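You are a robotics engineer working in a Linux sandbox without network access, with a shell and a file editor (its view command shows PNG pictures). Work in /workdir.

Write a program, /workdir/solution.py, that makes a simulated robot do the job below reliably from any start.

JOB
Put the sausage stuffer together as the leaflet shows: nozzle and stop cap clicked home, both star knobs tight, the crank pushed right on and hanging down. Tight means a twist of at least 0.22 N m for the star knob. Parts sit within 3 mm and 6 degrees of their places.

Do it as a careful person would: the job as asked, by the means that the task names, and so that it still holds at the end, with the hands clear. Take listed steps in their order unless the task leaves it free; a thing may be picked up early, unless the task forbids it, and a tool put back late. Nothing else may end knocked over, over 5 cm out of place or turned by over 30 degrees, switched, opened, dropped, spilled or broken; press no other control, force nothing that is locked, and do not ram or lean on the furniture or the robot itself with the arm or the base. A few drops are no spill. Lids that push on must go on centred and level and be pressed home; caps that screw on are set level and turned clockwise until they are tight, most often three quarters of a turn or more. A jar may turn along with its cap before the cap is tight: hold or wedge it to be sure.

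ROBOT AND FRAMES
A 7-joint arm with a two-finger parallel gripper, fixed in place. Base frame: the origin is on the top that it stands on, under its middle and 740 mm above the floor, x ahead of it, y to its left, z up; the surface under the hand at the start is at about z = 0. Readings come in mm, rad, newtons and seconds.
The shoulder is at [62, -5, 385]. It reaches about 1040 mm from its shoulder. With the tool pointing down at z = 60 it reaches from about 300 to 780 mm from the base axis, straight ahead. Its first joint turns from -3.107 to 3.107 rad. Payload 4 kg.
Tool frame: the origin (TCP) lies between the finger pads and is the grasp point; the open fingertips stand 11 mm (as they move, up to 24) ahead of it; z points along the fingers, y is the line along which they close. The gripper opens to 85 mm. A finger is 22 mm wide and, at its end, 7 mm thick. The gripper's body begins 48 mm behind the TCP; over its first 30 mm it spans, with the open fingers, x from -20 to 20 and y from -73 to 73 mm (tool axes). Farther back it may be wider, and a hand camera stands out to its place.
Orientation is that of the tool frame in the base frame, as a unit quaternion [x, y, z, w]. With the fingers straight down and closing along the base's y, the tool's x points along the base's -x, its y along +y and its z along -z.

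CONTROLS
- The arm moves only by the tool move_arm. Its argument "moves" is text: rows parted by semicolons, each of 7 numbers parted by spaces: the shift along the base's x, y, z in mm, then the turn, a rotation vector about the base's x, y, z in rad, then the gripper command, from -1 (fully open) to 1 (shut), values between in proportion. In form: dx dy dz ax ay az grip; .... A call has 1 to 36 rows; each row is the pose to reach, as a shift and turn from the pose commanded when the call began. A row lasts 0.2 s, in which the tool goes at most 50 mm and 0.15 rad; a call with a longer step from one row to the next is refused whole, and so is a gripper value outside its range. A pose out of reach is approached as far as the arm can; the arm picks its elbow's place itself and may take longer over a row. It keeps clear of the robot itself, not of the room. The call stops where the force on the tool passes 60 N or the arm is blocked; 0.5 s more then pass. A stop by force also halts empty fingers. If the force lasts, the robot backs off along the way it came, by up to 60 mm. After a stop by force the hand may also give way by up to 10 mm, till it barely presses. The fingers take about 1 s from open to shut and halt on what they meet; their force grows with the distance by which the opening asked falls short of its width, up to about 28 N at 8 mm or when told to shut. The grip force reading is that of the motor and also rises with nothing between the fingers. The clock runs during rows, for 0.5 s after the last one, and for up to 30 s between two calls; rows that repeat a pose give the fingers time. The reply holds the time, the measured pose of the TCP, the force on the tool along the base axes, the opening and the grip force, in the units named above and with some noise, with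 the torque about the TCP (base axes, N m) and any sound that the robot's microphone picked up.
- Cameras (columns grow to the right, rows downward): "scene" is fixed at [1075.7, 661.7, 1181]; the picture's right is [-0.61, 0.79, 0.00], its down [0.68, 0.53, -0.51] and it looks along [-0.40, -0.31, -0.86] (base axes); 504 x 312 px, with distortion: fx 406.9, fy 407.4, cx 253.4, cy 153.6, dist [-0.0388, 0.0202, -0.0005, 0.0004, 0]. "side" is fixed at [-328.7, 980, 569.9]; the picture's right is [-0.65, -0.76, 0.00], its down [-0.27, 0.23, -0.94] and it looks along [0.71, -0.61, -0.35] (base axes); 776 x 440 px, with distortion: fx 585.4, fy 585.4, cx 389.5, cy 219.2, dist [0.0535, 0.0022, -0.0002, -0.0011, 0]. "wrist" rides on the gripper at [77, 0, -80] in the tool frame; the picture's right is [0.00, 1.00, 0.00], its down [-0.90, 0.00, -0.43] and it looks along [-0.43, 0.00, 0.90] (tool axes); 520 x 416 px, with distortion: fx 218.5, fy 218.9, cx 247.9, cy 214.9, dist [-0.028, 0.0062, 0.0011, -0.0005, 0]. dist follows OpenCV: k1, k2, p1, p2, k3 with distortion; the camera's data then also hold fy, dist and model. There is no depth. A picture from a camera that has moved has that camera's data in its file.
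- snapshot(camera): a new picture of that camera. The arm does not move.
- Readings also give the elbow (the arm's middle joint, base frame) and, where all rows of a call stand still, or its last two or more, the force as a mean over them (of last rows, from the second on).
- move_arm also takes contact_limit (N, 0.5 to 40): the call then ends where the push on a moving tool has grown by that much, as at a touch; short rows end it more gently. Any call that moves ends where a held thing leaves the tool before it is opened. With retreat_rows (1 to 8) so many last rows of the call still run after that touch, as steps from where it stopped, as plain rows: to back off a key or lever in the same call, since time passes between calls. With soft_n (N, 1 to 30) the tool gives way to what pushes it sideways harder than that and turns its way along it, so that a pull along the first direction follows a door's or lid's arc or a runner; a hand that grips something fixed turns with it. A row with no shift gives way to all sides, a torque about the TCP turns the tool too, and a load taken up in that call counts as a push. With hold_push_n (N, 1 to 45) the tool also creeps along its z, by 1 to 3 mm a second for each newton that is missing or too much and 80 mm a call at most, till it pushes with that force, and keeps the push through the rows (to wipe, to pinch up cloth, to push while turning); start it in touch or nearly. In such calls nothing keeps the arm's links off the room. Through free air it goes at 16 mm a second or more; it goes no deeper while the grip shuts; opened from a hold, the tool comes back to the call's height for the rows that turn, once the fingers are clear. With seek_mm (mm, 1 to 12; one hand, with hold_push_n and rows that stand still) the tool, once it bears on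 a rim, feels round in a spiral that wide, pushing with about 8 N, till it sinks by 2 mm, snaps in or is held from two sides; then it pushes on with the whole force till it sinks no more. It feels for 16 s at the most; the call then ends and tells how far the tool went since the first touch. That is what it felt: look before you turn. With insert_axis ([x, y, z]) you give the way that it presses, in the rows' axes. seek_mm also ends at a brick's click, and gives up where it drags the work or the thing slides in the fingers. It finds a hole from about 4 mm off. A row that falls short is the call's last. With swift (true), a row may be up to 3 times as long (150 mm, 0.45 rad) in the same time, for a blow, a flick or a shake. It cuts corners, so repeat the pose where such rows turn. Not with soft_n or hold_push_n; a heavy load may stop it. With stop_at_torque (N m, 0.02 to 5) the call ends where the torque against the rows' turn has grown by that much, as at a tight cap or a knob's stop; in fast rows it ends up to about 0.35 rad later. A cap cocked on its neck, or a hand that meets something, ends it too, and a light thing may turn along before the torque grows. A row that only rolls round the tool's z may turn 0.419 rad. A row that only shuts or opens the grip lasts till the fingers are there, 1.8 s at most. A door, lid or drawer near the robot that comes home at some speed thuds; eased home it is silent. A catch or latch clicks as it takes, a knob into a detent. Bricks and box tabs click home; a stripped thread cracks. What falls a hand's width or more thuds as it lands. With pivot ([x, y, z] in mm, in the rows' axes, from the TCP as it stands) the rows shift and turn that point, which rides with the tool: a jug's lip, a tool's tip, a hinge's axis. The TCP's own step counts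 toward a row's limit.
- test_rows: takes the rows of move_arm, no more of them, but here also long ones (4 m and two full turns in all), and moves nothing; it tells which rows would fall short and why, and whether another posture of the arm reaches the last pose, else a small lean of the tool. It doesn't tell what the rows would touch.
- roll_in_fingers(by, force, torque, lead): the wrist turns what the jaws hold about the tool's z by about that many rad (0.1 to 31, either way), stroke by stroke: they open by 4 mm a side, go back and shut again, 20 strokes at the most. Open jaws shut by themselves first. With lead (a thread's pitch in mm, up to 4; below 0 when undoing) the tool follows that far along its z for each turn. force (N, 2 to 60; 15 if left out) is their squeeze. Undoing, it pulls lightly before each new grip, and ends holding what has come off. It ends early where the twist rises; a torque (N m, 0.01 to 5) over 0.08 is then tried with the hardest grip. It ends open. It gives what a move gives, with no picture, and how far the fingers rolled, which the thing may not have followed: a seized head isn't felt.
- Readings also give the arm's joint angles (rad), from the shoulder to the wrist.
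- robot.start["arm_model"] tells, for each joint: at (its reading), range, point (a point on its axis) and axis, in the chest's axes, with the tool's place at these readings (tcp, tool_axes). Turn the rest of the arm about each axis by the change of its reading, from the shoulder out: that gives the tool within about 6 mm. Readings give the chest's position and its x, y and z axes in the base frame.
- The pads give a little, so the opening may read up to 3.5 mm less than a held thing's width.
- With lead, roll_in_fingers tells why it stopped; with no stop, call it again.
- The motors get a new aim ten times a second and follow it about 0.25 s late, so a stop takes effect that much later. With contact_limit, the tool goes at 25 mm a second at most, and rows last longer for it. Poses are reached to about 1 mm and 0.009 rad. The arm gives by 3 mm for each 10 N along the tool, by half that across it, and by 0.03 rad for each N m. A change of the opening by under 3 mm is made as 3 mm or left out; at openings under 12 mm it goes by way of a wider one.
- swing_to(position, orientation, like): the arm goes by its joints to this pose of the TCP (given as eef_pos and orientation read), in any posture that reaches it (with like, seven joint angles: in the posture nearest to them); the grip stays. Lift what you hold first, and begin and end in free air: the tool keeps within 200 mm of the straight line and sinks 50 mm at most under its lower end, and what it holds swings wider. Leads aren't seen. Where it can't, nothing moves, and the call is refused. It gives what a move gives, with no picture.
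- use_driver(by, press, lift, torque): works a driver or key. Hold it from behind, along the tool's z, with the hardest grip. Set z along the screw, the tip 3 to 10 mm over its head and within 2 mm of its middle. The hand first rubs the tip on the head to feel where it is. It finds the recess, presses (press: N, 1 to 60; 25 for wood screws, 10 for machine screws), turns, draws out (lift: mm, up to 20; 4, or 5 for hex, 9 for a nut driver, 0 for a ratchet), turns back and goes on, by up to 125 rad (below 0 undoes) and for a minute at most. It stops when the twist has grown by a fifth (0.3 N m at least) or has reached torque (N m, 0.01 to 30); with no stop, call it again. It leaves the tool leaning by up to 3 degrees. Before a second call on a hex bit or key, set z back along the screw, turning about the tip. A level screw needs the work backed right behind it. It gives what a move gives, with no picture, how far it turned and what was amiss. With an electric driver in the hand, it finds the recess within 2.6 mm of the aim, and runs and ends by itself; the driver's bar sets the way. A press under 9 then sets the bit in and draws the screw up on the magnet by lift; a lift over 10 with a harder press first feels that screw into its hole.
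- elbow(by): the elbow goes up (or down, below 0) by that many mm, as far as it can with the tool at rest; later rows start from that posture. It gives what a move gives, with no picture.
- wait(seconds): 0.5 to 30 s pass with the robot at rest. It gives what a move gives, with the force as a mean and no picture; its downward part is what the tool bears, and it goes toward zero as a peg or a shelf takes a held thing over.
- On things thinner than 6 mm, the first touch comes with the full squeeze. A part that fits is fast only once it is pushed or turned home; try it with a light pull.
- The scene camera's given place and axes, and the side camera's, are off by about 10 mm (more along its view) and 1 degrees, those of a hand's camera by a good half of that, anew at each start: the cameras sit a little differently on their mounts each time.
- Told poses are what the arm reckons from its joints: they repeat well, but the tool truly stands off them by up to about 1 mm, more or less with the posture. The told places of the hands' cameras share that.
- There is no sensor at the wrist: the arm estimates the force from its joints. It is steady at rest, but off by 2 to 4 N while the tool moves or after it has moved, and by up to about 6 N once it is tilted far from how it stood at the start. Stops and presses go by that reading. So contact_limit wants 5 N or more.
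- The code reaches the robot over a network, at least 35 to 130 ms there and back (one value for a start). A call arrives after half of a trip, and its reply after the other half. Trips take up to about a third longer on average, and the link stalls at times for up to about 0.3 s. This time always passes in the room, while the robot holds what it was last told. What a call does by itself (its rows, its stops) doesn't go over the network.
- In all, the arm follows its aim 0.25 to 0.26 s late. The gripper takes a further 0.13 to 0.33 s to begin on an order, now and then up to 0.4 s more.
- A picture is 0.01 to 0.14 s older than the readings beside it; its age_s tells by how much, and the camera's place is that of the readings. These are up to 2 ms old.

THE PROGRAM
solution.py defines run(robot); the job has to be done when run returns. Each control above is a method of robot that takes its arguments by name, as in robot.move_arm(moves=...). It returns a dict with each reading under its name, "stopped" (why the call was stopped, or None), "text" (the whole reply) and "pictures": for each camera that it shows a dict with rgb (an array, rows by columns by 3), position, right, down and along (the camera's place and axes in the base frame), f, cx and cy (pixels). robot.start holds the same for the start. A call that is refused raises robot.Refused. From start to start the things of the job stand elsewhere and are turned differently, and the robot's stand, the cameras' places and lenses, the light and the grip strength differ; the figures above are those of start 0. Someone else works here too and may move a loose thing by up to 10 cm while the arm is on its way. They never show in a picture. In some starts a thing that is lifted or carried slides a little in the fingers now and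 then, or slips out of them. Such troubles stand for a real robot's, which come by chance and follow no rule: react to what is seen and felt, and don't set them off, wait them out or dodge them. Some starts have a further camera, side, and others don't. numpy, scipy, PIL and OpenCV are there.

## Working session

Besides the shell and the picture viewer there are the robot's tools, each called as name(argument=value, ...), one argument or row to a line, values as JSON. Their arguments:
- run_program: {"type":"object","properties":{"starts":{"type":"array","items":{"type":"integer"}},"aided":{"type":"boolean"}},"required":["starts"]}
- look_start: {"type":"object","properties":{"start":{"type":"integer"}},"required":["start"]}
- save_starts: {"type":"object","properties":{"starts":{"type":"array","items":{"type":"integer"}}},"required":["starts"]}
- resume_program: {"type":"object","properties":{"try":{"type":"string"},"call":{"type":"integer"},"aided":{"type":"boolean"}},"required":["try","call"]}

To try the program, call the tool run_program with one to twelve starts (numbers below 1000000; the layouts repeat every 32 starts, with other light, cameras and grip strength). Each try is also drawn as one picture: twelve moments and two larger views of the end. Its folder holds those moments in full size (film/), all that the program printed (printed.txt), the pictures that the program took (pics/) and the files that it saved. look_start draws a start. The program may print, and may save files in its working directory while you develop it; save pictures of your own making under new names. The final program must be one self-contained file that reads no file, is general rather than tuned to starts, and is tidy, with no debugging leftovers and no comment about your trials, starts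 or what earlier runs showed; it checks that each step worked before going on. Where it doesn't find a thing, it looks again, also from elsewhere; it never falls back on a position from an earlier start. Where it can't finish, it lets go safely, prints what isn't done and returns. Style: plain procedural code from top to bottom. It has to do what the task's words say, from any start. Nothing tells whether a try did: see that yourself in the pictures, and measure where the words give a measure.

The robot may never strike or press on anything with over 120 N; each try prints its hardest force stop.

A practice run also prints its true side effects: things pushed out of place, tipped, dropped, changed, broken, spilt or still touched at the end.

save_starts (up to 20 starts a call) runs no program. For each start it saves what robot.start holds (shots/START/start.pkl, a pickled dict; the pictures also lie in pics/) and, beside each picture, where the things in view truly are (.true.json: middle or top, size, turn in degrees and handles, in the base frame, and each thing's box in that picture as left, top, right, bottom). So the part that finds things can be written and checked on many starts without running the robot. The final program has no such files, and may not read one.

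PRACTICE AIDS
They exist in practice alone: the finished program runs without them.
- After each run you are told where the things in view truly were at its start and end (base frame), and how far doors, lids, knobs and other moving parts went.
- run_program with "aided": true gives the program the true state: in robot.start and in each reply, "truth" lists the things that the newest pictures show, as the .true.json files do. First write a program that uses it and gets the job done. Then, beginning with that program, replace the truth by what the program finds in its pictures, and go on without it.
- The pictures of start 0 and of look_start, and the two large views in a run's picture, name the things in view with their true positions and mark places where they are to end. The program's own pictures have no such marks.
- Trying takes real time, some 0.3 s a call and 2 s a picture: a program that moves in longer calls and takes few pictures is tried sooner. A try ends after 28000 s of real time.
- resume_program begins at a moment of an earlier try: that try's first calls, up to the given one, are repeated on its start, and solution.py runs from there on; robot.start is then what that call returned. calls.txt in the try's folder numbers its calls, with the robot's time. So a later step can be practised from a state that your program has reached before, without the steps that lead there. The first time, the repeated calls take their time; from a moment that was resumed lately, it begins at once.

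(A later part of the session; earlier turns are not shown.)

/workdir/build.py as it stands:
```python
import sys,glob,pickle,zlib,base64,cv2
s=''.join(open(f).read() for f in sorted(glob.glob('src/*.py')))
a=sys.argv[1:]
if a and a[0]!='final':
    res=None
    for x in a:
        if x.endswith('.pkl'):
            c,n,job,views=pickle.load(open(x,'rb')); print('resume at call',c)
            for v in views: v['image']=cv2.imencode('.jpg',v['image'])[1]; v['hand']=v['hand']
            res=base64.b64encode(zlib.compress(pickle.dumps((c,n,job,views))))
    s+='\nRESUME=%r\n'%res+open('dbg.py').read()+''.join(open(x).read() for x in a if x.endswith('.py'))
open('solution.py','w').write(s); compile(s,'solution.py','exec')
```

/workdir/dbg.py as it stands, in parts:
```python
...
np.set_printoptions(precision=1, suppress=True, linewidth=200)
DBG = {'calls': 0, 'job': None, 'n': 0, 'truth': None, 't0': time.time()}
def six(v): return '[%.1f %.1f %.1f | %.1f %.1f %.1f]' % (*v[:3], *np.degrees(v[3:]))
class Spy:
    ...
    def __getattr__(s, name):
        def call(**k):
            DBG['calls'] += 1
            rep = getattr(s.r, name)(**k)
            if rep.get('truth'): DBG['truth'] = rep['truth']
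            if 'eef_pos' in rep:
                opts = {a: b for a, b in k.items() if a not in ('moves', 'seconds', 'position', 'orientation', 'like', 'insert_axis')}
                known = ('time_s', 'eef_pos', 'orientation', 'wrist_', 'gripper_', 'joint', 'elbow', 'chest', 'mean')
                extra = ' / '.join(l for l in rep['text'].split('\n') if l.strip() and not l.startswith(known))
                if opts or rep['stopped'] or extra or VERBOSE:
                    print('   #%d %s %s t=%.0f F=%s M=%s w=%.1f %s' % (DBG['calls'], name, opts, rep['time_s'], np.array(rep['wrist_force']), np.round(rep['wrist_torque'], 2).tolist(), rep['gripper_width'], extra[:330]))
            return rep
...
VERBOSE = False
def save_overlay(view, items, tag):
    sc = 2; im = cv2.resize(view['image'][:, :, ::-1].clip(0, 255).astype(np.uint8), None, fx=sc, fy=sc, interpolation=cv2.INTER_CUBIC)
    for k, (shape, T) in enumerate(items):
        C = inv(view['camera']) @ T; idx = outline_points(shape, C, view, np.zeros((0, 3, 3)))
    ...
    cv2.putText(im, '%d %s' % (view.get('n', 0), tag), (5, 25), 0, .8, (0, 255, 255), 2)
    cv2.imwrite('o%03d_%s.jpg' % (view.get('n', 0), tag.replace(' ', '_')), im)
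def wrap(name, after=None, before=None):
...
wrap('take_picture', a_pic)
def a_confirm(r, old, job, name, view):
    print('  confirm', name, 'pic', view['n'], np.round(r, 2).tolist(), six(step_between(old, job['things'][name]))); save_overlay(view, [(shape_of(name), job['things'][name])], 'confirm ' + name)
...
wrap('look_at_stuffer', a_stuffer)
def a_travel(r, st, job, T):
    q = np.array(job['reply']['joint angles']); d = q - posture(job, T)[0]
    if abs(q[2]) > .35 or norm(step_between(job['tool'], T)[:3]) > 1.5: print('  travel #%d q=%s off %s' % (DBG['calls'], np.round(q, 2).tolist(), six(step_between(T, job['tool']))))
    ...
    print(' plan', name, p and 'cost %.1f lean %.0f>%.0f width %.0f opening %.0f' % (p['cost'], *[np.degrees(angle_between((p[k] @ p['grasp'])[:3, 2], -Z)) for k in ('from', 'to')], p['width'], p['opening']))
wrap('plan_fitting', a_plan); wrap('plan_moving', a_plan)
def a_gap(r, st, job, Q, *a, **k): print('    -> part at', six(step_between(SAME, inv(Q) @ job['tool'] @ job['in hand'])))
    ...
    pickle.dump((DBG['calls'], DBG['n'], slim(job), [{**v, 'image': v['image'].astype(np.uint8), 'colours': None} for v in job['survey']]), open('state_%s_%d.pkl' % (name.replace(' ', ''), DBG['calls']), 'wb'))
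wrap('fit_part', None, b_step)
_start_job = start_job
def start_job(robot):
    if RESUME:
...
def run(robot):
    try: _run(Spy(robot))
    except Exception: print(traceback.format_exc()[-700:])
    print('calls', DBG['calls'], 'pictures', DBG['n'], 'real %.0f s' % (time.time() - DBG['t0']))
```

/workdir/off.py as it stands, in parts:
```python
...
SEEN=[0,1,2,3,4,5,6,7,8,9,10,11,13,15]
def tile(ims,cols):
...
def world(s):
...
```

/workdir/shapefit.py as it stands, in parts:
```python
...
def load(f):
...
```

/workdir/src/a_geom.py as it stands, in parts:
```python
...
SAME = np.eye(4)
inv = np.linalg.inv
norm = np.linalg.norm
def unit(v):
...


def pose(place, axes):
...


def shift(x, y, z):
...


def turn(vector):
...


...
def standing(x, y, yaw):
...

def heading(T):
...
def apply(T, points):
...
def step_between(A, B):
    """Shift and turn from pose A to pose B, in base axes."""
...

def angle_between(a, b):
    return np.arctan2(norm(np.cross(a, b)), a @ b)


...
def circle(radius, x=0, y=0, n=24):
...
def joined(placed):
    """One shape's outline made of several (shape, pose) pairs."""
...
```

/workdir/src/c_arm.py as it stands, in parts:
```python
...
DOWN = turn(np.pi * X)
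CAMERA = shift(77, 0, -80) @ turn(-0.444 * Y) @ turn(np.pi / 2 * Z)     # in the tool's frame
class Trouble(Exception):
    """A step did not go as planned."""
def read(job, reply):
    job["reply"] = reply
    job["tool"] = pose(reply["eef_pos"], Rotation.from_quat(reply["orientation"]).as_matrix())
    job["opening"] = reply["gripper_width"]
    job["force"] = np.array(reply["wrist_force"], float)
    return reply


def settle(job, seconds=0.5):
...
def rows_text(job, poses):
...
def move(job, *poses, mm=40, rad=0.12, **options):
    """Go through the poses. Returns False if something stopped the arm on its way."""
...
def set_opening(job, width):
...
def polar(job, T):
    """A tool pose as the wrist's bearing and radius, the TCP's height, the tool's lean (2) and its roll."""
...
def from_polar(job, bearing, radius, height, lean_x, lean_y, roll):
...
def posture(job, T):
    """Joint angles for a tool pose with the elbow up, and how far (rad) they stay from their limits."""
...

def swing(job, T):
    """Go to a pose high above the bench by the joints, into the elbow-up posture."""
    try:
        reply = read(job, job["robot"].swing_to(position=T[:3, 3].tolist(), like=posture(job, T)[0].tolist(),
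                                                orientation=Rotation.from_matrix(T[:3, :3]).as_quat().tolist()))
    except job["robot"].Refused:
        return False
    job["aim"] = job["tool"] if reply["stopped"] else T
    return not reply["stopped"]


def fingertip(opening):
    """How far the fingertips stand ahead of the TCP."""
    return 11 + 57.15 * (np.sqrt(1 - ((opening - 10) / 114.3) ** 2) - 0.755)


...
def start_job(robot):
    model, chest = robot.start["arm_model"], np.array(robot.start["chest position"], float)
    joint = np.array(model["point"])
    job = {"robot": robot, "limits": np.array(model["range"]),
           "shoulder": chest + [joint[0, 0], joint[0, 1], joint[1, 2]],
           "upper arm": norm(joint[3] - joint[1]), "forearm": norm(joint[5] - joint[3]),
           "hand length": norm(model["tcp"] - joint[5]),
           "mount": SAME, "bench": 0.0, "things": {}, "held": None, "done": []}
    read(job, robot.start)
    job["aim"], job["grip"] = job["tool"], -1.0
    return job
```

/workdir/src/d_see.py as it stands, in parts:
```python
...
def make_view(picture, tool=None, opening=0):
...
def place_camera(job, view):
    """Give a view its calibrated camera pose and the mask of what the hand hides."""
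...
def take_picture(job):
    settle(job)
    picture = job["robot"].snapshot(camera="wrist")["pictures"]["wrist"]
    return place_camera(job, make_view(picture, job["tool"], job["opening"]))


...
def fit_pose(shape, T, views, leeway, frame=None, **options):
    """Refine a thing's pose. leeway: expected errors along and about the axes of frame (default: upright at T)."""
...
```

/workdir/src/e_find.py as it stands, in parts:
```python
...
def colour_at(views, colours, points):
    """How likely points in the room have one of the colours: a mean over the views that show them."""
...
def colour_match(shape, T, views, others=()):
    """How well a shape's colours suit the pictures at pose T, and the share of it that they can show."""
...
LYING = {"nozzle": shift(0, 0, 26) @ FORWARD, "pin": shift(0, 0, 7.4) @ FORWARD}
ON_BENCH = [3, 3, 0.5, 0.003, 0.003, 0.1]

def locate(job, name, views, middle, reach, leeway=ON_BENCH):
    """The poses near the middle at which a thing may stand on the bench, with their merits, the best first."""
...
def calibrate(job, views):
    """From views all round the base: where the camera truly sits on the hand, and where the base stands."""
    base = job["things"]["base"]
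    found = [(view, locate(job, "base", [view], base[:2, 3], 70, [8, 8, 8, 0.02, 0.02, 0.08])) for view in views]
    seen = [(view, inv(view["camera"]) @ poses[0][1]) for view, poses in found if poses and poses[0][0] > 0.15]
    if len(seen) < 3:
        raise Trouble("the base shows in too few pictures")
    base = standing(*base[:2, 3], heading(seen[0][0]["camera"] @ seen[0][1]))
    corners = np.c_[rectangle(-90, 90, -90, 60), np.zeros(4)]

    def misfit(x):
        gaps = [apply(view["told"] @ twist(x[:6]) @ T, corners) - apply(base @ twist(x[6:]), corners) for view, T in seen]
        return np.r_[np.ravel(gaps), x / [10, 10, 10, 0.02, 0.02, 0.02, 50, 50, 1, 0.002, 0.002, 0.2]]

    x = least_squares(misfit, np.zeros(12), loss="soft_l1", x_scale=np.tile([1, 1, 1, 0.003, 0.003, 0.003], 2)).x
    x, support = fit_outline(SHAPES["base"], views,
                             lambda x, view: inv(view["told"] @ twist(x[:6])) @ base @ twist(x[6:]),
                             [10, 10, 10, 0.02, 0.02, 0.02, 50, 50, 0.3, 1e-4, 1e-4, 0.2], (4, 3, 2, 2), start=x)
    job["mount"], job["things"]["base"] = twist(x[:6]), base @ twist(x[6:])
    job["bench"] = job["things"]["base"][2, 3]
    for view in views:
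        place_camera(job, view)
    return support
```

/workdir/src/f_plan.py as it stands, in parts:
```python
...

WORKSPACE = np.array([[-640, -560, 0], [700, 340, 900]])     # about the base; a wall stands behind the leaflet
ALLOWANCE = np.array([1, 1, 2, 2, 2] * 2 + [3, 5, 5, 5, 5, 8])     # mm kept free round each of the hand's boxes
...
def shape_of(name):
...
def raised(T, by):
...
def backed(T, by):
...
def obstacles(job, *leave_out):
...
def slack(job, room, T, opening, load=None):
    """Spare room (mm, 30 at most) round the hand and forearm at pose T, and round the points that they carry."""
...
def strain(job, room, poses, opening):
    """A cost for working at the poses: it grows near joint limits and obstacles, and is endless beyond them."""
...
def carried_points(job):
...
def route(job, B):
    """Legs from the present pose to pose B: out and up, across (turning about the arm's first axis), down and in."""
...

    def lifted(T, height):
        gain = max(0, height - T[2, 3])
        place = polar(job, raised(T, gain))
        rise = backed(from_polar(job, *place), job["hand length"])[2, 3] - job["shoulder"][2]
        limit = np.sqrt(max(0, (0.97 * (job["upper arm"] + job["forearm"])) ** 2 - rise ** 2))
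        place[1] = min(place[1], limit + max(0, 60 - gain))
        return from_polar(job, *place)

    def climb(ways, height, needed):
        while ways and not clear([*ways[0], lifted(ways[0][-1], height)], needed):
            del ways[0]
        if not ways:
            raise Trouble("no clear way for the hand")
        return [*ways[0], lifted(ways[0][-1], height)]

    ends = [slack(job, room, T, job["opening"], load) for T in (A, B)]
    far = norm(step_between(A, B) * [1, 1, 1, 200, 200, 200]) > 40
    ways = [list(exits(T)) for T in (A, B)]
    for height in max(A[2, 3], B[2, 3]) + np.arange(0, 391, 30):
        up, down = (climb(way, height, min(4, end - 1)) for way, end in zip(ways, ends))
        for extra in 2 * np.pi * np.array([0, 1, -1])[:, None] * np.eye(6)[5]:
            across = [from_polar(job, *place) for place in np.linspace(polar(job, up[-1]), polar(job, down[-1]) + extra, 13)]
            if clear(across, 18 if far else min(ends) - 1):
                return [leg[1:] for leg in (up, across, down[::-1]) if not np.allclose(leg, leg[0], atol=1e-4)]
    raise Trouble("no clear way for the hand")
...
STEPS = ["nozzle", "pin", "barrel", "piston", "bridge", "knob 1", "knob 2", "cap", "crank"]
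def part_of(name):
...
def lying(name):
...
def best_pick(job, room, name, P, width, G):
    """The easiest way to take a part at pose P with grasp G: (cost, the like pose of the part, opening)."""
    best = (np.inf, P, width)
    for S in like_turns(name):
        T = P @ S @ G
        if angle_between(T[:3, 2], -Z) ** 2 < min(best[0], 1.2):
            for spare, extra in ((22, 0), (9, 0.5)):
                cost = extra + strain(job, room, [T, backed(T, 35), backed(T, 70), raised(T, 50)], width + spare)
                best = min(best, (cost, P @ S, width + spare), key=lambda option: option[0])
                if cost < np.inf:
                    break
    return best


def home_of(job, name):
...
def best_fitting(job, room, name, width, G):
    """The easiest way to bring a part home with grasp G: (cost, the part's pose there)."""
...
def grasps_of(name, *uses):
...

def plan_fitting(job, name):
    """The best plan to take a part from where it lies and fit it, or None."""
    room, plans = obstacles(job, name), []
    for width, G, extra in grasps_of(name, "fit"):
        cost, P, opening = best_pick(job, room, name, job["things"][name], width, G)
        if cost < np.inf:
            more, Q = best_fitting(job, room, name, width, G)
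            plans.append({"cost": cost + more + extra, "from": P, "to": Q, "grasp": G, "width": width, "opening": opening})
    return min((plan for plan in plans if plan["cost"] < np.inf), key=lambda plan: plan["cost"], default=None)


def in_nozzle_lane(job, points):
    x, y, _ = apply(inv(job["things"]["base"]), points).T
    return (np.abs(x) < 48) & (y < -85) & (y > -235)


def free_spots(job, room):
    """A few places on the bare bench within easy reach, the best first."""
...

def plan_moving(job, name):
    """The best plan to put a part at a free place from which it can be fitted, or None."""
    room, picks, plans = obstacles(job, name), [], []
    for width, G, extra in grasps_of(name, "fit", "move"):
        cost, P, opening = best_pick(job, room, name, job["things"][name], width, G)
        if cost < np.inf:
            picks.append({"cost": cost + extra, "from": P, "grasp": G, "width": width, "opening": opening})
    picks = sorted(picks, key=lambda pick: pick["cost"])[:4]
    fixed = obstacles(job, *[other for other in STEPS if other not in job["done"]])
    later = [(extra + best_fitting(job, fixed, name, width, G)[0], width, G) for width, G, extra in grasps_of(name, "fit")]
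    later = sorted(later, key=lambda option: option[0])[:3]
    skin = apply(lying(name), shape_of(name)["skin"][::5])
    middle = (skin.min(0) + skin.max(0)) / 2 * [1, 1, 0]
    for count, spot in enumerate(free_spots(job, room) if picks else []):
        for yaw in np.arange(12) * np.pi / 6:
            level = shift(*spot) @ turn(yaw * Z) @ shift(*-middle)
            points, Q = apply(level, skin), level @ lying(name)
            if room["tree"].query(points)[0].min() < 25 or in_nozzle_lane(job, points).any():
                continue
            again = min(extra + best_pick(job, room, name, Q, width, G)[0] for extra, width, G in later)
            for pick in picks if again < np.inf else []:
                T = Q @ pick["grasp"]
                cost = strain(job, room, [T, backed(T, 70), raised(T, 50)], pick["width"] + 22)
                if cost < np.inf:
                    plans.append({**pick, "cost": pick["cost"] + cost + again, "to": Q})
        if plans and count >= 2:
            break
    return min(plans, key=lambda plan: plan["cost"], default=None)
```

```bash
cd /workdir; cat > t1.py <<'E'
from off import *
ims=[]
for s in SEEN:
    job,views=world(s); B=job['things']['base']
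    start=job['robot'].start['pictures']; V=views+[place_camera(job,make_view(start['scene']))]
    x,y=np.meshgrid(np.arange(-800,801,5.),np.arange(600,-500,-5.)); P=apply(B,np.stack([x,y,0*x],-1))
    b=colour_at(V,'bench',P); im=cv2.cvtColor((b*255).astype(np.uint8),cv2.COLOR_GRAY2BGR)
    for yy in (340,0,-260): cv2.line(im,(0,(600-yy)//5),(320,(600-yy)//5),(0,0,255),1)
    r=apply(inv(B),np.zeros(3)); cv2.circle(im,(int((r[0]+800)/5),int((600-r[1])/5)),4,(0,255,0),-1)
    cv2.putText(im,str(s),(5,20),0,.6,(0,255,255),2); ims.append(im)
cv2.imwrite('v/a.png',tile(ims,4))
E
OMP_NUM_THREADS=1 python3 t1.py
```

```text
(no output)
```

View /workdir/v/a.png

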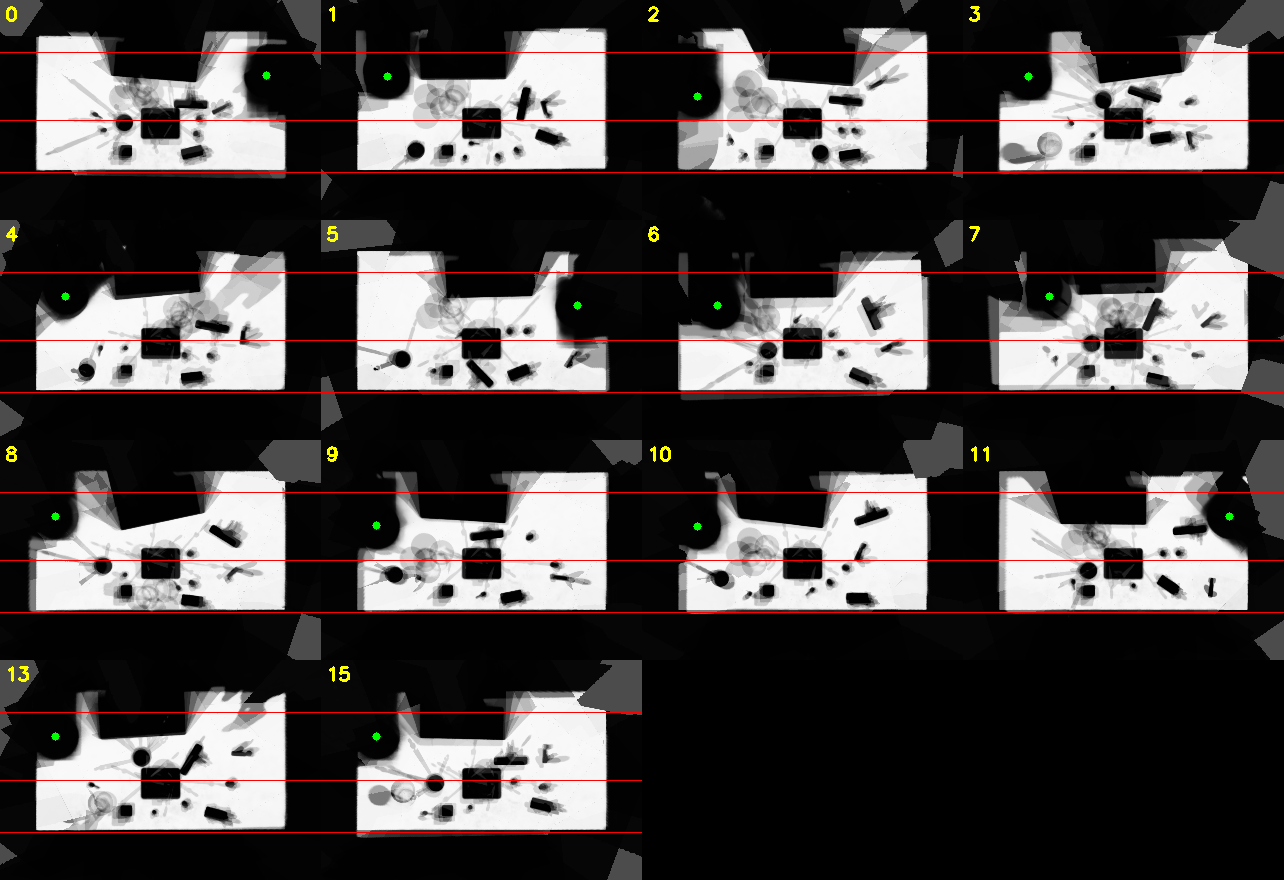

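```bash
cd /workdir; python3 - <<'E'
s=open('src/f_plan.py').read()
s=s.replace("[700, 340, 900]","[700, 410, 950]")
old=s[s.index('    def lifted('):s.index('    def climb(')]
new='''    def lifted(T, height):
        place = polar(job, raised(T, max(0, height - T[2, 3])))
        easy = place * [1, 0, 1, 0, 0, 1] + [0, 450, 0, 0, 0, 0]
        higher = [from_polar(job, *between) for between in np.linspace(place, easy, 16)]
        return next((high for high in higher if posture(job, high)[1] > min(0.2, posture(job, T)[1] - 0.01)), higher[0])

'''
s=s.replace(old,new)
open('src/f_plan.py','w').write(s)
E
(OMP_NUM_THREADS=1 python3 t2.py 0 1 2 3 4 5 6 > /tmp/a.txt 2>&1 &  OMP_NUM_THREADS=1 python3 t2.py 7 8 9 10 11 13 15 > /tmp/b.txt 2>&1; wait); cat /tmp/a.txt /tmp/b.txt | grep -n '!R\|NO\|Err'; grep -h "heard\|stopped" runs/01*/printed.txt | sed 's/.*w=[0-9.]* //' | cut -c1-200 | sort | uniq -c | sort -rn | head -20; grep -h -A12 "== nozzle" runs/010_start14/printed.txt | cut -c1-250;  grep -h "hold_push" -A1 runs/01[13]_start14/printed.txt | cut -c1-250 | head -30
```

```text
6:5 (bridge 0) noz 0>0 pin:NOMOVE pin:NONE bar 7>7 pis 36>36 bri 0>0 kno 0>0 (knob 2 24) kno 0>0 cap 12>12 (crank 12) cra 45>45 15s
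9:8 (barrel 7) noz 12>12 (pin 15) pin 45>45 bar 7>7 pis 12>12 (bridge 24) bri 0>0 kno 0>0 kno 0>0 cap 0>0 (crank 36) cra 55>35!R 19s
      3 stopped: the twist at the wrist rose to the torque asked for
      2 fingers rolled: 0.035 / strokes: 2 / stopped: the twist at the wrist rose to the torque asked for
      1 stopped in row 8: the force on the tool changed by as much as was asked; the commanded pose now lies on the row's line, as far along as the tool got
      1 stopped in row 7: the force on the tool changed by as much as was asked; the commanded pose now lies on the row's line, as far along as the tool got
      1 stopped in row 5: the force on the tool changed by as much as was asked; the commanded pose now lies on the row's line, as far along as the tool got
      1 stopped in row 10: the force on the tool changed by as much as was asked; the commanded pose now lies on the row's line, as far along as the tool got
      1 heard: snap / stopped in row 5: the force on the tool changed by as much as was asked; the commanded pose now lies on the row's line, as far along as the tool got
      1 heard: snap
      1 fingers rolled: 4.294 / strokes: 4 / stopped: the twist at the wrist rose to the torque asked for
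== nozzle (call 79, 283 s real)
 plan nozzle cost 0.5 lean 15>0 width 20 opening 42
  confirm nozzle pic 15 [0.6, 0.9] [-1.2 0.3 0.3 | -0.0 0.1 -0.0]
   #89 move_arm {'contact_limit': 12} t=179 F=[-2.   1.1  0.1] M=[-0.14, -0.35, 0.02] w=42.3 
  in hand nozzle pic 16 [0.58, 0.63] [-0.3 0.8 -0.0 | -0.1 -0.2 0.2] w=20.4
  in hand nozzle pic 17 [0.66, 0.66] [0.2 -0.7 -0.5 | 0.1 -0.2 -0.3] w=20.4
  stuffer pic 17 0.00 [0.0 0.0 0.0 | 0.0 0.0 0.0]
   #102 move_arm {'contact_limit': 8} t=197 F=[-1.5  3.2  0.9] M=[-0.09, -0.09, 0.06] w=20.4 stopped in row 7: the force on the tool changed by as much as was asked; the commanded pose now lies on the row's line, as far along as the tool got
    -> part at [-0.0 -0.1 12.6 | -0.1 0.2 -0.4]
   #105 move_arm {'contact_limit': 30} t=200 F=[ -2.6 -14.9  -2.7] M=[-0.58, -0.26, 0.04] w=20.4 
    -> part at [-0.6 0.8 6.9 | -1.4 -0.5 0.3]
== pin (call 110, 356 s real)
 plan pin cost 2.5 lean 45>45 width 15 opening 37
   #115 move_arm {'hold_push_n': 30} t=214 F=[ -1.7 -30.1  -6.3] M=[0.04, -0.02, 0.02] w=20.4 
    -> part at [-0.0 0.9 -0.6 | -0.9 -0.2 0.4]
--
   #292 move_arm {'hold_push_n': 10} t=658 F=[-0.3 -0.2  9.1] M=[-0.12, -0.27, 0.02] w=26.3 
    -> part at [1.3 0.6 3.6 | -0.0 -0.1 0.1]
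   #293 move_arm {'hold_push_n': 18} t=661 F=[-3.   1.3 17.1] M=[-0.09, -0.29, 0.02] w=26.3 
    -> part at [1.4 0.5 3.6 | 0.0 -0.4 0.1]
   #294 move_arm {'hold_push_n': 28} t=663 F=[-5.   3.  26.8] M=[0.02, -0.1, 0.09] w=26.3 
    -> part at [1.8 0.1 2.6 | 0.1 -0.6 0.1]
```

```bash
cd /workdir; cat > t1.py <<'E'
from off import *
np.set_printoptions(precision=2,suppress=True,linewidth=200)
rng=np.random.default_rng(0); R={}
for s in map(int,sys.argv[1:]):
    job,views=world(s)
    for name in STEPS+['block','rest']:
        kind=name.split()[0]; T=job['things'][name]
        for v in views:
            for moved in (0,1):
                d=moved*rng.uniform(15,100)*unit(np.r_[rng.normal(size=2),0]); M=shift(*d)@T; job['things'][name]=M
                others=[(shape_of(o),U) for o,U in job['things'].items() if o not in (name,'stand')]
                match,shown=colour_match(shape_of(name),M,[v],others); job['things'][name]=T
                dist=norm(M[:3,3]-v['camera'][:3,3])
                if shown>0.7 and dist<520:
                    F,sup=fit_pose(shape_of(name),M,[v],ON_BENCH,reaches=(4,3),others=others)
                    match=colour_match(shape_of(name),F,[v],others)[0]
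                    R.setdefault((kind,moved),[]).append((match,sup))
pickle.dump(R,open('/tmp/R%s.pkl'%sys.argv[1],'wb'))
E
(OMP_NUM_THREADS=1 python3 t1.py 0 1 2 3 4 5 6 &  OMP_NUM_THREADS=1 python3 t1.py 7 8 9 10 11 13 15; wait); python3 - <<'E'
import pickle,numpy as np
np.set_printoptions(precision=2,suppress=True,linewidth=200)
A,B=[pickle.load(open('/tmp/R%d.pkl'%k,'rb')) for k in (0,7)]
for kind in sorted({k[0] for k in A}):
    t,f=[np.array(A[kind,m]+B[kind,m]) for m in (0,1)]
    print('%-7s'%kind,len(t),'true match',np.percentile(t[:,0],[0,5,50]),'sup',np.percentile(t[:,1],[0,5,50]),'| moved match',np.percentile(f[:,0],[50,95,100]),'sup',np.percentile(f[:,1],[50,95,100]),'| prod',np.percentile(t.prod(1),[0,5]),np.percentile(f.prod(1),[95,100]))
E
```

```text
barrel  59 true match [0.08 0.26 0.78] sup [0.28 0.4  0.55] | moved match [0.12 0.53 0.82] sup [0.1  0.24 0.43] | prod [0.03 0.12] [0.09 0.16]
block   60 true match [0.41 0.47 0.55] sup [0.5  0.53 0.65] | moved match [0.1  0.6  0.66] sup [0.11 0.27 0.29] | prod [0.22 0.3 ] [0.1  0.18]
bridge  45 true match [0.78 0.8  0.88] sup [0.47 0.48 0.58] | moved match [0.24 0.55 0.69] sup [0.11 0.2  0.31] | prod [0.38 0.41] [0.12 0.2 ]
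cap     61 true match [0.64 0.73 0.81] sup [0.51 0.54 0.7 ] | moved match [0.   0.24 0.45] sup [0.06 0.2  0.44] | prod [0.4  0.42] [0.03 0.16]
crank   19 true match [0.47 0.62 0.78] sup [0.54 0.55 0.63] | moved match [0.03 0.39 0.54] sup [0.06 0.27 0.33] | prod [0.3  0.36] [0.1  0.18]
knob    136 true match [0.51 0.61 0.79] sup [0.45 0.51 0.64] | moved match [0.   0.32 0.54] sup [0.07 0.22 0.29] | prod [0.3  0.36] [0.06 0.15]
nozzle  60 true match [0.76 0.78 0.85] sup [0.43 0.48 0.55] | moved match [0.12 0.67 0.74] sup [0.16 0.32 0.37] | prod [0.37 0.39] [0.21 0.25]
pin     56 true match [0.72 0.78 0.89] sup [0.4  0.47 0.61] | moved match [0.   0.09 0.3 ] sup [0.04 0.23 0.33] | prod [0.34 0.39] [0.02 0.1 ]
piston  51 true match [0.75 0.77 0.87] sup [0.44 0.46 0.57] | moved match [0.24 0.57 0.75] sup [0.08 0.14 0.21] | prod [0.34 0.37] [0.06 0.15]Traceback (most recent call last):
  File "<stdin>", line 5, in <module>
KeyError: ('rest', 0)
```

```bash
cd /workdir; cat > src/g_look.py <<'E'


# ---------------------------------------------------------------------------
# Getting about and looking
# ---------------------------------------------------------------------------

def arrive(job, T):
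    """Make up for what the arm sags or was put off its aim by."""
    for _ in range(2):
        if distance(job["tool"], T, 80) > 1.5:
            job["aim"] = job["tool"]
            move(job, T, mm=10, rad=0.04)


def travel(job, T):
    for leg in route(job, T):
        if not move(job, *leg):
            raise Trouble("the arm did not get through")
        if abs(job["reply"]["joint angles"][2]) > 0.4:
            read(job, job["robot"].elbow(by=200))
    arrive(job, T)


def viewpoint(job, target, far, lean, roll):
    """The tool's pose for a picture of the target."""
    bearing = np.arctan2(*(target - job["shoulder"])[1::-1])
    R = (turn(bearing * Z) @ turn([*lean, 0]) @ turn(roll * Z) @ DOWN)[:3, :3]
    return pose(target - R @ (far * CAMERA[:3, :3] @ unit(np.array([0, -0.15, 1])) + CAMERA[:3, 3]), R)


def look_at(job, target, far, lean=(0, 0), roll=0):
    """Take a picture of the target, with the tool leaning and rolled about as given as far as there is room."""
    room, options = obstacles(job, job["held"]), []
    for more_lean in (0, -0.2, 0.2, -0.4, 0.4, -0.6, -0.8):
        for more_roll in (0, -0.8, 0.8, -1.6, 1.6, -2.4, 2.4):
            for farther in (0, 100):
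                T = viewpoint(job, target, far + farther, np.add(lean, (0, more_lean)), roll + more_roll)
                options.append((more_lean ** 2 + 0.1 * more_roll ** 2 + farther / 200, T))
    for _, T in sorted(options, key=lambda option: option[0]):
        if posture(job, T)[1] > 0.25 and slack(job, room, T, job["opening"], carried_points(job)) > 20:
            travel(job, T)
            return take_picture(job)
    raise Trouble("no place to look from")


def on_base(job, x, y, z=0):
    return apply(job["things"]["base"], np.array([x, y, z], float))


def points_of(job, name):
    return apply(job["things"][name], shape_of(name)["skin"])


def middle_of(job, name):
    points = points_of(job, name)
    return (points.min(0) + points.max(0)) / 2


def loose_parts(job):
    return [name for name in STEPS if name in job["things"] and name not in job["done"] and name != job["held"]]


def find_base(job):
    """Roughly place the base from the first pictures, or else from more that are taken on the spot."""
    views = [place_camera(job, make_view(picture, job["tool"] if camera == "wrist" else None, job["opening"]))
             for camera, picture in job["robot"].start["pictures"].items()]
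    way = np.sign(job["reply"]["joint angles"][6])
    for _ in range(3):
        found = [option for view in views for option in locate(job, "base", [view], (400, 0), 700, ROUGHLY)]
        merit, T = max(found, key=lambda option: option[0], default=(0, None))
        if merit > 0.15:
            return standing(*T[:2, 3], heading(T))
        move(job, job["aim"] @ turn(1.7 * way * Z))
        views = [take_picture(job)]
    raise Trouble("the stuffer's base is not to be seen")


def identify(job, name, views, middle, reach):
    """Enter a thing's pose if the pictures show it within reach of the middle, where nothing else stands."""
    taken = obstacles(job, name, "rest")["tree"]
    for merit, T in locate(job, name.split()[0], views, middle[:2], reach):
        if merit > 0.1 and np.mean(taken.query(apply(T, shape_of(name)["skin"]))[0] < 4) < 0.3:
            job["things"][name] = T
            return True
    return False


def survey(job):
    """Find the base, calibrate the hand's camera on it, and find everything else."""
    base = find_base(job)
    job["things"] = {"base": base, "stand": SAME, "leaflet": base @ shift(0, 170, 0), "unseen": base}
    views = [look_at(job, on_base(job, 0, -30), 480)]
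    for lean, roll in (((0, -0.4), -2.5), ((0.35, 0), -1.4), ((0, 0.15), 0), ((-0.35, 0), 1.4), ((0, -0.1), 2.5)):
        views.append(look_at(job, on_base(job, 0, -15, 60), 360, lean, roll))
    views += [look_at(job, on_base(job, x, -60), 450) for x in (-300, 300)]
    calibrate(job, views)
    job["survey"] = views
    del job["things"]["unseen"]
    identify(job, "leaflet", views, on_base(job, 0, 210), 200)
    for name in ["block", "rest", *STEPS]:
        identify(job, name, views, on_base(job, 0, 0), 560)
    for name in STEPS:
        if name not in job["things"]:
            look_for(job, name)


def look_for(job, name):
    """Find a thing anew: first round where it was last, then all over the bench."""
    places = [on_base(job, x, -30) for x in (0, -300, 300)]
    if name in job["things"]:
        places.insert(0, middle_of(job, name) * [1, 1, 0])
        del job["things"][name]
    for place in places:
        views = [look_at(job, place, 400, lean, roll) for lean, roll in (((0.3, 0), -1), ((0, 0), 0), ((-0.3, 0), 1))]
        if identify(job, name, views, place, 300):
            return
    raise Trouble("the %s is not to be seen" % name)


def in_front(job, name):
    """The things that may hide the named one."""
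    return [(shape_of(other), T) for other, T in job["things"].items()
            if other not in (name, "stand") and norm((T - job["things"][name])[:2, 3]) < 300]


def refine(job, name, view, T, leeway, reaches, frame=None):
    """A thing's pose near T as a picture shows it, or None if edges and colours do not bear it out."""
    others = [] if name == job["held"] else in_front(job, name)
    T, support = fit_pose(shape_of(name), T, [view], leeway, frame, reaches=reaches, others=others)
    match, _ = colour_match(shape_of(name), T, [view], others)
    return T if support > 0.33 and (match > 0.35 or name == "barrel") else None


def look_over(job, name):
    """Check from above that a part, and whatever else shows, still lies where it did."""
    if name not in job["things"]:
        look_for(job, name)
    view = look_at(job, middle_of(job, name), 340)
    for other in [other for other in ("block", "rest") if other in job["things"]] + loose_parts(job):
        T = job["things"][other]
        shown = colour_match(shape_of(other), T, [view], in_front(job, other))[1]
        if shown > 0.7 and norm((T - view["camera"])[:3, 3]) < 550 and refine(job, other, view, T, ON_BENCH, (5, 3)) is None:
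            look_for(job, other)


def look_in_hand(job, view):
    """Find how the held part sits in the fingers."""
    name, frame = job["held"], view["tool"] @ shift(0, 0, 12)
    leeway = np.array([2, 2, 2, 0.05, 0.05, 0.03] if name == "barrel" else [2, 0.4, 1, 0.02, 0.05, 0.02])
    for factor, reaches in ((1, (12, 8, 5, 3)), (3, (24, 16, 8, 5, 3))):
        T = refine(job, name, view, view["tool"] @ job["in hand"], factor * leeway, reaches, frame)
        if T is not None:
            job["in hand"], job["things"][name] = inv(view["tool"]) @ T, T
            return
    raise Trouble("the %s does not sit right in the fingers" % name)


def stuffer_offset(job, view, name):
    """How far the stuffer seems to stand off its known pose, as the hand's camera sees it from here."""
    base = job["things"]["base"]
    built = joined([(shape_of(other), inv(base) @ job["things"][other]) for other in ["base", *job["done"]] if other != name])
    T, support = fit_pose(built, base, [view], [0.3, 0.3, 0.1, 1e-4, 1e-4, 2e-4], reaches=(4, 3),
                          others=[(shape_of(name), job["things"][name])])
    return T @ inv(base) if support > 0.3 else SAME


def look_at_seat(job, name):
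    """See how far a part that was put on the stuffer stands off its place, and return that."""
    spin = 0.3 if "knob" in name else 0.01
    for roll in (None, -1, 1):
        view = take_picture(job) if roll is None else look_at(job, middle_of(job, name), 260, (-0.3 * roll, 0), roll)
        offset = stuffer_offset(job, view, name)
        T = offset @ job["things"][name]
        T = refine(job, name, view, T, [0.7, 0.7, 5, 0.01, 0.01, spin], (9, 6, 3), T)
        if T is not None:
            job["things"][name] = inv(offset) @ T
            return (inv(home_of(job, name)) @ job["things"][name])[2, 3]
    look_for(job, name)
    raise Trouble("the %s has not stayed on the stuffer" % name)
E
cat > src/h_job.py <<'E'


# ---------------------------------------------------------------------------
# Taking parts and putting them down
# ---------------------------------------------------------------------------

def hover(job, plan):
    """Bring the open hand before the grasp of a plan."""
    if plan["opening"] < job["opening"]:
        set_opening(job, plan["opening"])
    travel(job, backed(plan["from"] @ plan["grasp"], 70))
    set_opening(job, plan["opening"])


def approach(job, name, planner):
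    """Hover over a loose part, with a plan that a close picture bears out. None if there is no plan."""
    for _ in range(4):
        plan, before = planner(job, name), job["things"][name]
        if plan is None:
            return None
        hover(job, plan)
        T = refine(job, name, take_picture(job), before, ON_BENCH, (12, 8, 5, 3))
        if T is None:
            look_for(job, name)
            continue
        job["things"][name] = T
        if distance(before, T, 40) < 5:
            return {**plan, "from": T @ inv(before) @ plan["from"]}
    raise Trouble("the %s does not stay put" % name)


def grasp(job, name, plan):
    T = plan["from"] @ plan["grasp"]
    move(job, T, mm=5, contact_limit=10)
    if distance(job["tool"], T, 0) < 4:
        set_opening(job, 0)
        if -5 < job["opening"] - plan["width"] < 5:
            job["held"], job["in hand"] = name, inv(job["tool"]) @ plan["from"]
            return
        set_opening(job, plan["opening"])
    move(job, backed(T, 70), mm=15)
    raise Trouble("the fingers did not close on the %s" % name)


def take(job, name, plan):
    grasp(job, name, plan)
    move(job, raised(job["aim"], 12), mm=4)
    look_in_hand(job, take_picture(job))


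def holding_at(job, Q):
    """The tool's pose that brings the held part to pose Q."""
    return Q @ inv(job["in hand"])


def let_go(job, Q, spare=11):
    """Release the held part at pose Q and draw the hand back."""
    job["things"][job["held"]], job["held"] = Q, None
    set_opening(job, job["opening"] + spare)
    job["aim"] = job["tool"]
    move(job, backed(job["aim"], 70), mm=15)


def set_down(job, Q):
    travel(job, raised(holding_at(job, Q), 15))
    look_in_hand(job, take_picture(job))
    move(job, holding_at(job, Q), mm=3, contact_limit=6)
    let_go(job, Q, 18)


def put_aside(job, name):
    """Move a part to a free place from which it can be fitted. False if there is no way to."""
    plan = approach(job, name, plan_moving)
    if plan:
        take(job, name, plan)
        set_down(job, plan["to"])
    return bool(plan)


def in_the_way(job, name, planner):
    """The loose part that most likely keeps the planner from a plan for the named one."""
    others = sorted(set(loose_parts(job)) - {name}, key=lambda other: norm(middle_of(job, other) - middle_of(job, name)))
    if not others:
        raise Trouble("the %s cannot be got at" % name)
    for other in others:
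        if planner({**job, "things": {key: T for key, T in job["things"].items() if key != other}}, name):
            return other
    return others[0]


def shift_part(job, name, depth=2):
    """Put a part aside, and before that whatever is in its way."""
    look_over(job, name)
    if not put_aside(job, name):
        if not depth:
            raise Trouble("the %s cannot be got at" % name)
        shift_part(job, in_the_way(job, name, plan_moving), depth - 1)
        shift_part(job, name, depth - 1)


def fetch(job, name):
    """Take a part so that it can be fitted, and return the pose at which it will be home."""
    for attempt in range(4):
        look_over(job, name)
        blocking = [other for other in loose_parts(job) if name == "nozzle" != other
                    and in_nozzle_lane(job, points_of(job, other)).any()]
        for other in blocking:
            shift_part(job, other)
        plan = approach(job, name, plan_fitting)
        if plan:
            take(job, name, plan)
            return plan["to"]
        if attempt % 2 or not put_aside(job, name):
            shift_part(job, in_the_way(job, name, plan_fitting if attempt % 2 else plan_moving))
    raise Trouble("the %s cannot be taken so that it fits" % name)


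# ---------------------------------------------------------------------------
# Fitting parts
# ---------------------------------------------------------------------------

PITCH = 1.5         # mm, of the knobs' thread
TIGHT = 0.4         # N m


def gap_to(job, Q):
    """How far the held part is short of pose Q, along its way in."""
    return (inv(Q) @ job["tool"] @ job["in hand"])[2, 3]


def slide(job, Q, gap, limit=8):
    """Move the held part along its way in or out until it is so far short of pose Q, or meets something."""
    move(job, shift(*(gap - gap_to(job, Q)) * Q[:3, 2]) @ job["aim"], mm=2, contact_limit=limit)
    return gap_to(job, Q)


def press(job, Q, force, **options):
    read(job, job["robot"].move_arm(moves=rows_text(job, [job["aim"]] * 10), hold_push_n=force,
                                    insert_axis=(-Q[:3, 2]).tolist(), **options))
    job["aim"] = job["tool"]
    return gap_to(job, Q)


def insert(job, name, Q):
    """Slide the held part into its place as far as it goes without a push."""
    way, stiff = part_of(name)["way"], part_of(name)["stiff"]
    travel(job, holding_at(job, backed(Q, -way - 14)))
    for attempt in range(3):
        view = take_picture(job)
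        look_in_hand(job, view)
        seat = stuffer_offset(job, view, name) @ Q
        T = holding_at(job, backed(seat, -way - 5))
        move(job, T, mm=5, rad=0.03)
        arrive(job, T)
        gap, before = slide(job, seat, stiff), np.inf
        while stiff + 1.5 < gap < before - 1.5 and (attempt or gap < way - 3):
            before, gap = gap, press(job, seat, 10, **{"seek_mm": 3} if attempt else {})
            if stiff + 1.5 < gap < before - 1.5:
                gap = slide(job, seat, stiff)
        if gap <= stiff + 1.5:
            return
        slide(job, seat, way + 14, 25)
    raise Trouble("the %s does not go in" % name)


def screw(job, by):
    """Turn the knob between the fingers clockwise by so many rad. True if it became tight on the way."""
    place = job["tool"][:3, 3]
    for share in np.diff(np.linspace(0, by, 2 + int(by / 20))):
        job["held"] = None
        text = read(job, job["robot"].roll_in_fingers(by=share, force=20, torque=TIGHT, lead=PITCH))["text"]
        job["aim"], job["grip"] = job["tool"], 1 - job["opening"] / 42.5
        if "rose to the torque" in text:
            return True
        move(job, pose([*place[:2], job["tool"][2, 3]], (turn(heading(job["tool"]) * Z) @ DOWN)[:3, :3]))
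    return False


def drive_home(job, name, Q):
    """Push or screw the held part the last of its way, and let go of it."""
    gap = press(job, Q, part_of(name)["push"])
    if name in ("nozzle", "cap") and not job["snapped"]:
        gap = press(job, Q, part_of(name)["push"] + 10)
    press(job, Q, 2)
    if "knob" in name:
        screw(job, max(1, (gap - 0.7) / PITCH * 2 * np.pi))
        job["things"][name] = Q
        move(job, raised(job["aim"], 70), mm=15)
    else:
        let_go(job, backed(Q, -max(gap, 0)))


def on_its_way_home(job, name):
    if name not in job["things"]:
        return False
    offset = inv(home_of(job, name)) @ job["things"][name]
    return norm(offset[:2, 3]) < 5 and offset[2, 2] > 0.98 and offset[2, 3] < part_of(name)["way"]


def regrasp(job, name):
    """Take hold again of a part that is on the stuffer, and return the pose at which it will be home."""
    plan = plan_pressing(job, name)
    if plan is None:
        raise Trouble("the %s cannot be got at on the stuffer" % name)
    hover(job, plan)
    grasp(job, name, plan)
    return backed(plan["from"], (inv(home_of(job, name)) @ plan["from"])[2, 3])


def fit_part(job, name):
    job["snapped"] = False
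    if not on_its_way_home(job, name):
        Q = fetch(job, name)
        insert(job, name, Q)
        if name == "pin":
            let_go(job, backed(Q, -gap_to(job, Q) / 2))
        else:
            drive_home(job, name, Q)
    if look_at_seat(job, name) > (3 if "knob" in name else 1.8):
        drive_home(job, name, regrasp(job, name))
        if look_at_seat(job, name) > 3:
            raise Trouble("the %s is not home" % name)
    job["done"].append(name)


def tighten(job, name):
    regrasp(job, name)
    tight = screw(job, 39)
    move(job, raised(job["aim"], 70), mm=15)
    if not tight or look_at_seat(job, name) > 3:
        raise Trouble("the %s is not tight" % name)


# ---------------------------------------------------------------------------
# The job
# ---------------------------------------------------------------------------

def recover(job):
    """After trouble: end with an empty hand."""
    settle(job, 1.5)
    job["aim"], name = job["tool"], job["held"]
    if name and job["opening"] < 3:
        job["things"][name], job["held"] = job["tool"] @ job["in hand"], None
        set_opening(job, 40)
        look_for(job, name)
    elif name:
        plan = plan_placing(job, name, [{"cost": 0, "grasp": inv(job["in hand"]), "width": job["opening"]}])
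        if plan is None:
            raise Trouble("no place to put the %s down" % name)
        set_down(job, plan["to"])


def keep_trying(job, step, *names):
    for attempt in range(6):
        try:
            if attempt:
                recover(job)
            return step(job, *names)
        except Trouble as trouble:
            print("Trouble:", trouble)
    raise Trouble("too much trouble")


def work(job):
    if "survey" not in job:
        keep_trying(job, survey)
    for name in STEPS:
        if name not in job["done"]:
            keep_trying(job, fit_part, name)
            for knob in ("knob 2", "knob 1", "knob 2") if name == "knob 2" else ():
                keep_trying(job, tighten, knob)
    look_at(job, on_base(job, 0, -30, 120), 380)


def run(robot):
    work(start_job(robot))
E
python3 - <<'E'
s=open('src/f_plan.py').read()
old=s[s.index('def plan_moving('):]
new='''def pick_plans(job, name, *uses):
    """The ways to take a part from where it is, the best first."""
    room, plans = obstacles(job, name), []
    for width, G, extra in grasps_of(name, *uses):
        cost, P, opening = best_pick(job, room, name, job["things"][name], width, G)
        if cost < np.inf:
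            plans.append({"cost": cost + extra, "from": P, "grasp": G, "width": width, "opening": opening})
    return sorted(plans, key=lambda plan: plan["cost"])


def cheapest(plans):
    return min((plan for plan in plans if plan["cost"] < np.inf), key=lambda plan: plan["cost"], default=None)


def plan_fitting(job, name):
    """The best plan to take a part from where it lies and fit it, or None."""
    room, plans = obstacles(job, name), []
    for pick in pick_plans(job, name, "fit"):
        cost, Q = best_fitting(job, room, name, pick["width"], pick["grasp"])
        plans.append({**pick, "cost": pick["cost"] + cost, "to": Q})
    return cheapest(plans)


def plan_pressing(job, name):
    return cheapest(pick_plans(job, name, "press" if "press" in part_of(name) else "fit"))


def plan_placing(job, name, picks):
    """The best plan to put a part, taken in one of these ways, at a free place from which it can be fitted, or None."""
    room, fixed = obstacles(job, name), obstacles(job, *[other for other in STEPS if other not in job["done"]])
    later = [(extra + best_fitting(job, fixed, name, width, G)[0], width, G) for width, G, extra in grasps_of(name, "fit")]
    later = sorted(later, key=lambda option: option[0])[:3]
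    skin, plans = apply(lying(name), shape_of(name)["skin"][::5]), []
    middle = (skin.min(0) + skin.max(0)) / 2 * [1, 1, 0]
    for count, spot in enumerate(free_spots(job, room) if picks else []):
        for yaw in np.arange(12) * np.pi / 6:
            level = shift(*spot) @ turn(yaw * Z) @ shift(*-middle)
            points, Q = apply(level, skin), level @ lying(name)
            if room["tree"].query(points)[0].min() < 25 or in_nozzle_lane(job, points).any():
                continue
            again = min(extra + best_pick(job, room, name, Q, width, G)[0] for extra, width, G in later)
            for pick in picks if again < np.inf else []:
                T = Q @ pick["grasp"]
                cost = strain(job, room, [T, backed(T, 70), raised(T, 50)], pick["width"] + 22)
                plans.append({**pick, "cost": pick["cost"] + cost + again, "to": Q})
        if count >= 2 and cheapest(plans):
            break
    return cheapest(plans)


def plan_moving(job, name):
    return plan_placing(job, name, pick_plans(job, name, "fit", "move")[:4])
'''
s=s.replace(old,new)
a=s.index('def plan_fitting('); b=s.index('def in_nozzle_lane(')
s=s[:a]+s[b:]
s=s.replace("far = norm(step_between(A, B) * [1, 1, 1, 200, 200, 200]) > 40","far = distance(A, B, 200) > 40")
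s=s.replace("[T, backed(T, 35), backed(T, 70), raised(T, 50)], width + spare","[T, backed(T, 35), backed(T, 70), raised(T, 50), raised(T, 120)], width + spare")
open('src/f_plan.py','w').write(s)
s=open('src/a_geom.py').read()
s=s.replace('''def angle_between(''','''def distance(A, B, lever):
    """How far two poses are apart, in mm; a turn counts as it would at the end of the lever."""
    return norm(step_between(A, B) * [1, 1, 1, lever, lever, lever])


def angle_between(''')
open('src/a_geom.py','w').write(s)
s=open('src/e_find.py').read()
s=s.replace("ON_BENCH = [3, 3, 0.5, 0.003, 0.003, 0.1]","ON_BENCH, ROUGHLY = [4, 4, 0.5, 0.003, 0.003, 0.1], [8, 8, 8, 0.02, 0.02, 0.08]").replace("70, [8, 8, 8, 0.02, 0.02, 0.08])","70, ROUGHLY)")
open('src/e_find.py','w').write(s)
s=open('src/c_arm.py').read()
s=s.replace('''    job["force"] = np.array(reply["wrist_force"], float)
''','''    job["snapped"] |= "snap" in reply.get("text", "")
''').replace('"held": None, "done": []}','"held": None, "done": [], "snapped": False}')
a=s.index('def swing('); b=s.index('def fingertip(')
s=s[:a]+s[b:]
open('src/c_arm.py','w').write(s)
s=open('dbg.py').read()
a=s.index('def a_confirm('); b=s.index('def a_travel(')
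s=s[:a]+'''_fit_pose = fit_pose
def fit_pose(*a, **k):
    r = _fit_pose(*a, **k); DBG['fit'] = r; return r
_colour_match = colour_match
def colour_match(*a, **k):
    r = _colour_match(*a, **k); DBG['match'] = r; return r
def a_refine(r, st, job, name, view, T, leeway, reaches, frame=None):
    import sys
    who = sys._getframe(2).f_code.co_name; F, sup = DBG['fit']
    if who == 'look_over' and r is not None: return
    fr = shift(*T[:3, 3]) if frame is None else frame
    print('  %s %s pic %d %s sup %.2f col %.2f %s w=%.1f' % (who, name, view['n'], 'ok' if r is not None else 'BAD', sup, DBG['match'][0], six(step_between(SAME, inv(fr) @ F @ inv(T) @ fr)), job['opening']))
    save_overlay(view, [(shape_of(name), F)], who + ' ' + name)
wrap('refine', a_refine)
def a_stuffer(r, st, job, view, name):
    B = job['things']['base']; print('  stuffer pic %d sup %.2f %s' % (view['n'], DBG['fit'][1], (r @ B - B)[:3, 3]))
wrap('stuffer_offset', a_stuffer)
def a_seat(r, st, job, name): print('  SEAT', name, 'gap %.1f' % r, 'snapped' * job['snapped'])
wrap('look_at_seat', a_seat)
def a_ident(r, st, job, name, views, middle, reach):
    if len(views) < 8 or not r: print('  identify', name, r, r and (apply(inv(job['things']['base']), job['things'][name][:3, 3]), job['things'][name][2, :3]), 'pic', views[-1]['n'])
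wrap('identify', a_ident)
def a_locate(r, st, job, name, views, *a):
    if name != 'base' and (len(views) < 8 or not r or r[0][0] < .2): print('   locate', name, ['%.2f' % m for m, _ in r])
wrap('locate', a_locate)
'''+s[b:]
s=s.replace("wrap('plan_moving', a_plan)","wrap('plan_moving', a_plan); wrap('plan_pressing', a_plan)")
s=s.replace("wrap('fit_part', None, b_step)","wrap('fit_part', None, b_step); wrap('tighten', None, b_step)")
s=s.replace("extra = ' / '.join(l for l in rep['text'].split('\\n') if l.strip() and not l.startswith(known))","extra = ' / '.join(l for l in rep['text'].split('\\n') if l.strip() and not l.startswith(known)).replace(\"the force on the tool changed by as much as was asked; the commanded pose now lies on the row's line, as far along as the tool got\", 'TOUCH')")
s=s.replace("if opts or rep['stopped'] or extra or VERBOSE:","if (opts and 'contact_limit' not in opts) or rep['stopped'] or extra or VERBOSE:")
s=s.replace('''    print('calls', DBG['calls']''','''    print('done:', DBG['job']['done'][-1:], 'troubles', len(DBG['troubles']), DBG['troubles'][:4], 'sim %.0f s' % DBG['job']['reply']['time_s'])
    print('calls', DBG['calls']''')
s=s.replace("'t0': time.time()}","'t0': time.time(), 'troubles': []}\n_Trouble_init = Trouble.__init__\nTrouble.__init__ = lambda s, m: (DBG['troubles'].append(m), _Trouble_init(s, m))[1]")
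s=s.replace("traceback.format_exc()[-700:]","traceback.format_exc()[-500:]")
open('dbg.py','w').write(s)
E
python3 build.py debug; cp -r src /tmp/src_bak1
cat > t1.py <<'E'
from off import *
for s in map(int,sys.argv[1:]):
    job,views=world(s); true=job['things']; job['things']={'base':true['base'],'stand':SAME,'leaflet':true['base']@shift(0,170,0)}; t=time.time(); out=[]
    ok=identify(job,'leaflet',views,on_base(job,0,210),200)
    for name in ['block','rest',*STEPS]: identify(job,name,views,on_base(job,0,0),560)
    for name in ['leaflet','block','rest',*STEPS]:
        if name not in job['things']: out.append(name+' MISSING'); continue
        e=min(norm(middle_of(job,name)-middle_of({'things':true},o)) for o in true if o.split()[0]==name.split()[0])
        if e>3: out.append('%s %.0f'%(name,e))
    print(s,ok,out,'%.0f s'%(time.time()-t),flush=True)
E
(OMP_NUM_THREADS=1 python3 t1.py 0 1 2 3 4 5 6 > /tmp/a.txt 2>&1 &  OMP_NUM_THREADS=1 python3 t1.py 7 8 9 10 11 13 15 > /tmp/b.txt 2>&1; wait); cat /tmp/a.txt /tmp/b.txt
```

```text
0 True [] 16 s
1 True [] 15 s
2 True [] 15 s
3 True [] 14 s
4 True [] 15 s
5 True ['pin 139'] 14 s
6 True ['rest 3'] 17 s
7 True [] 17 s
8 True [] 15 s
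9 True [] 15 s
10 True [] 16 s
11 True [] 15 s
13 True [] 15 s
15 True [] 15 s
```

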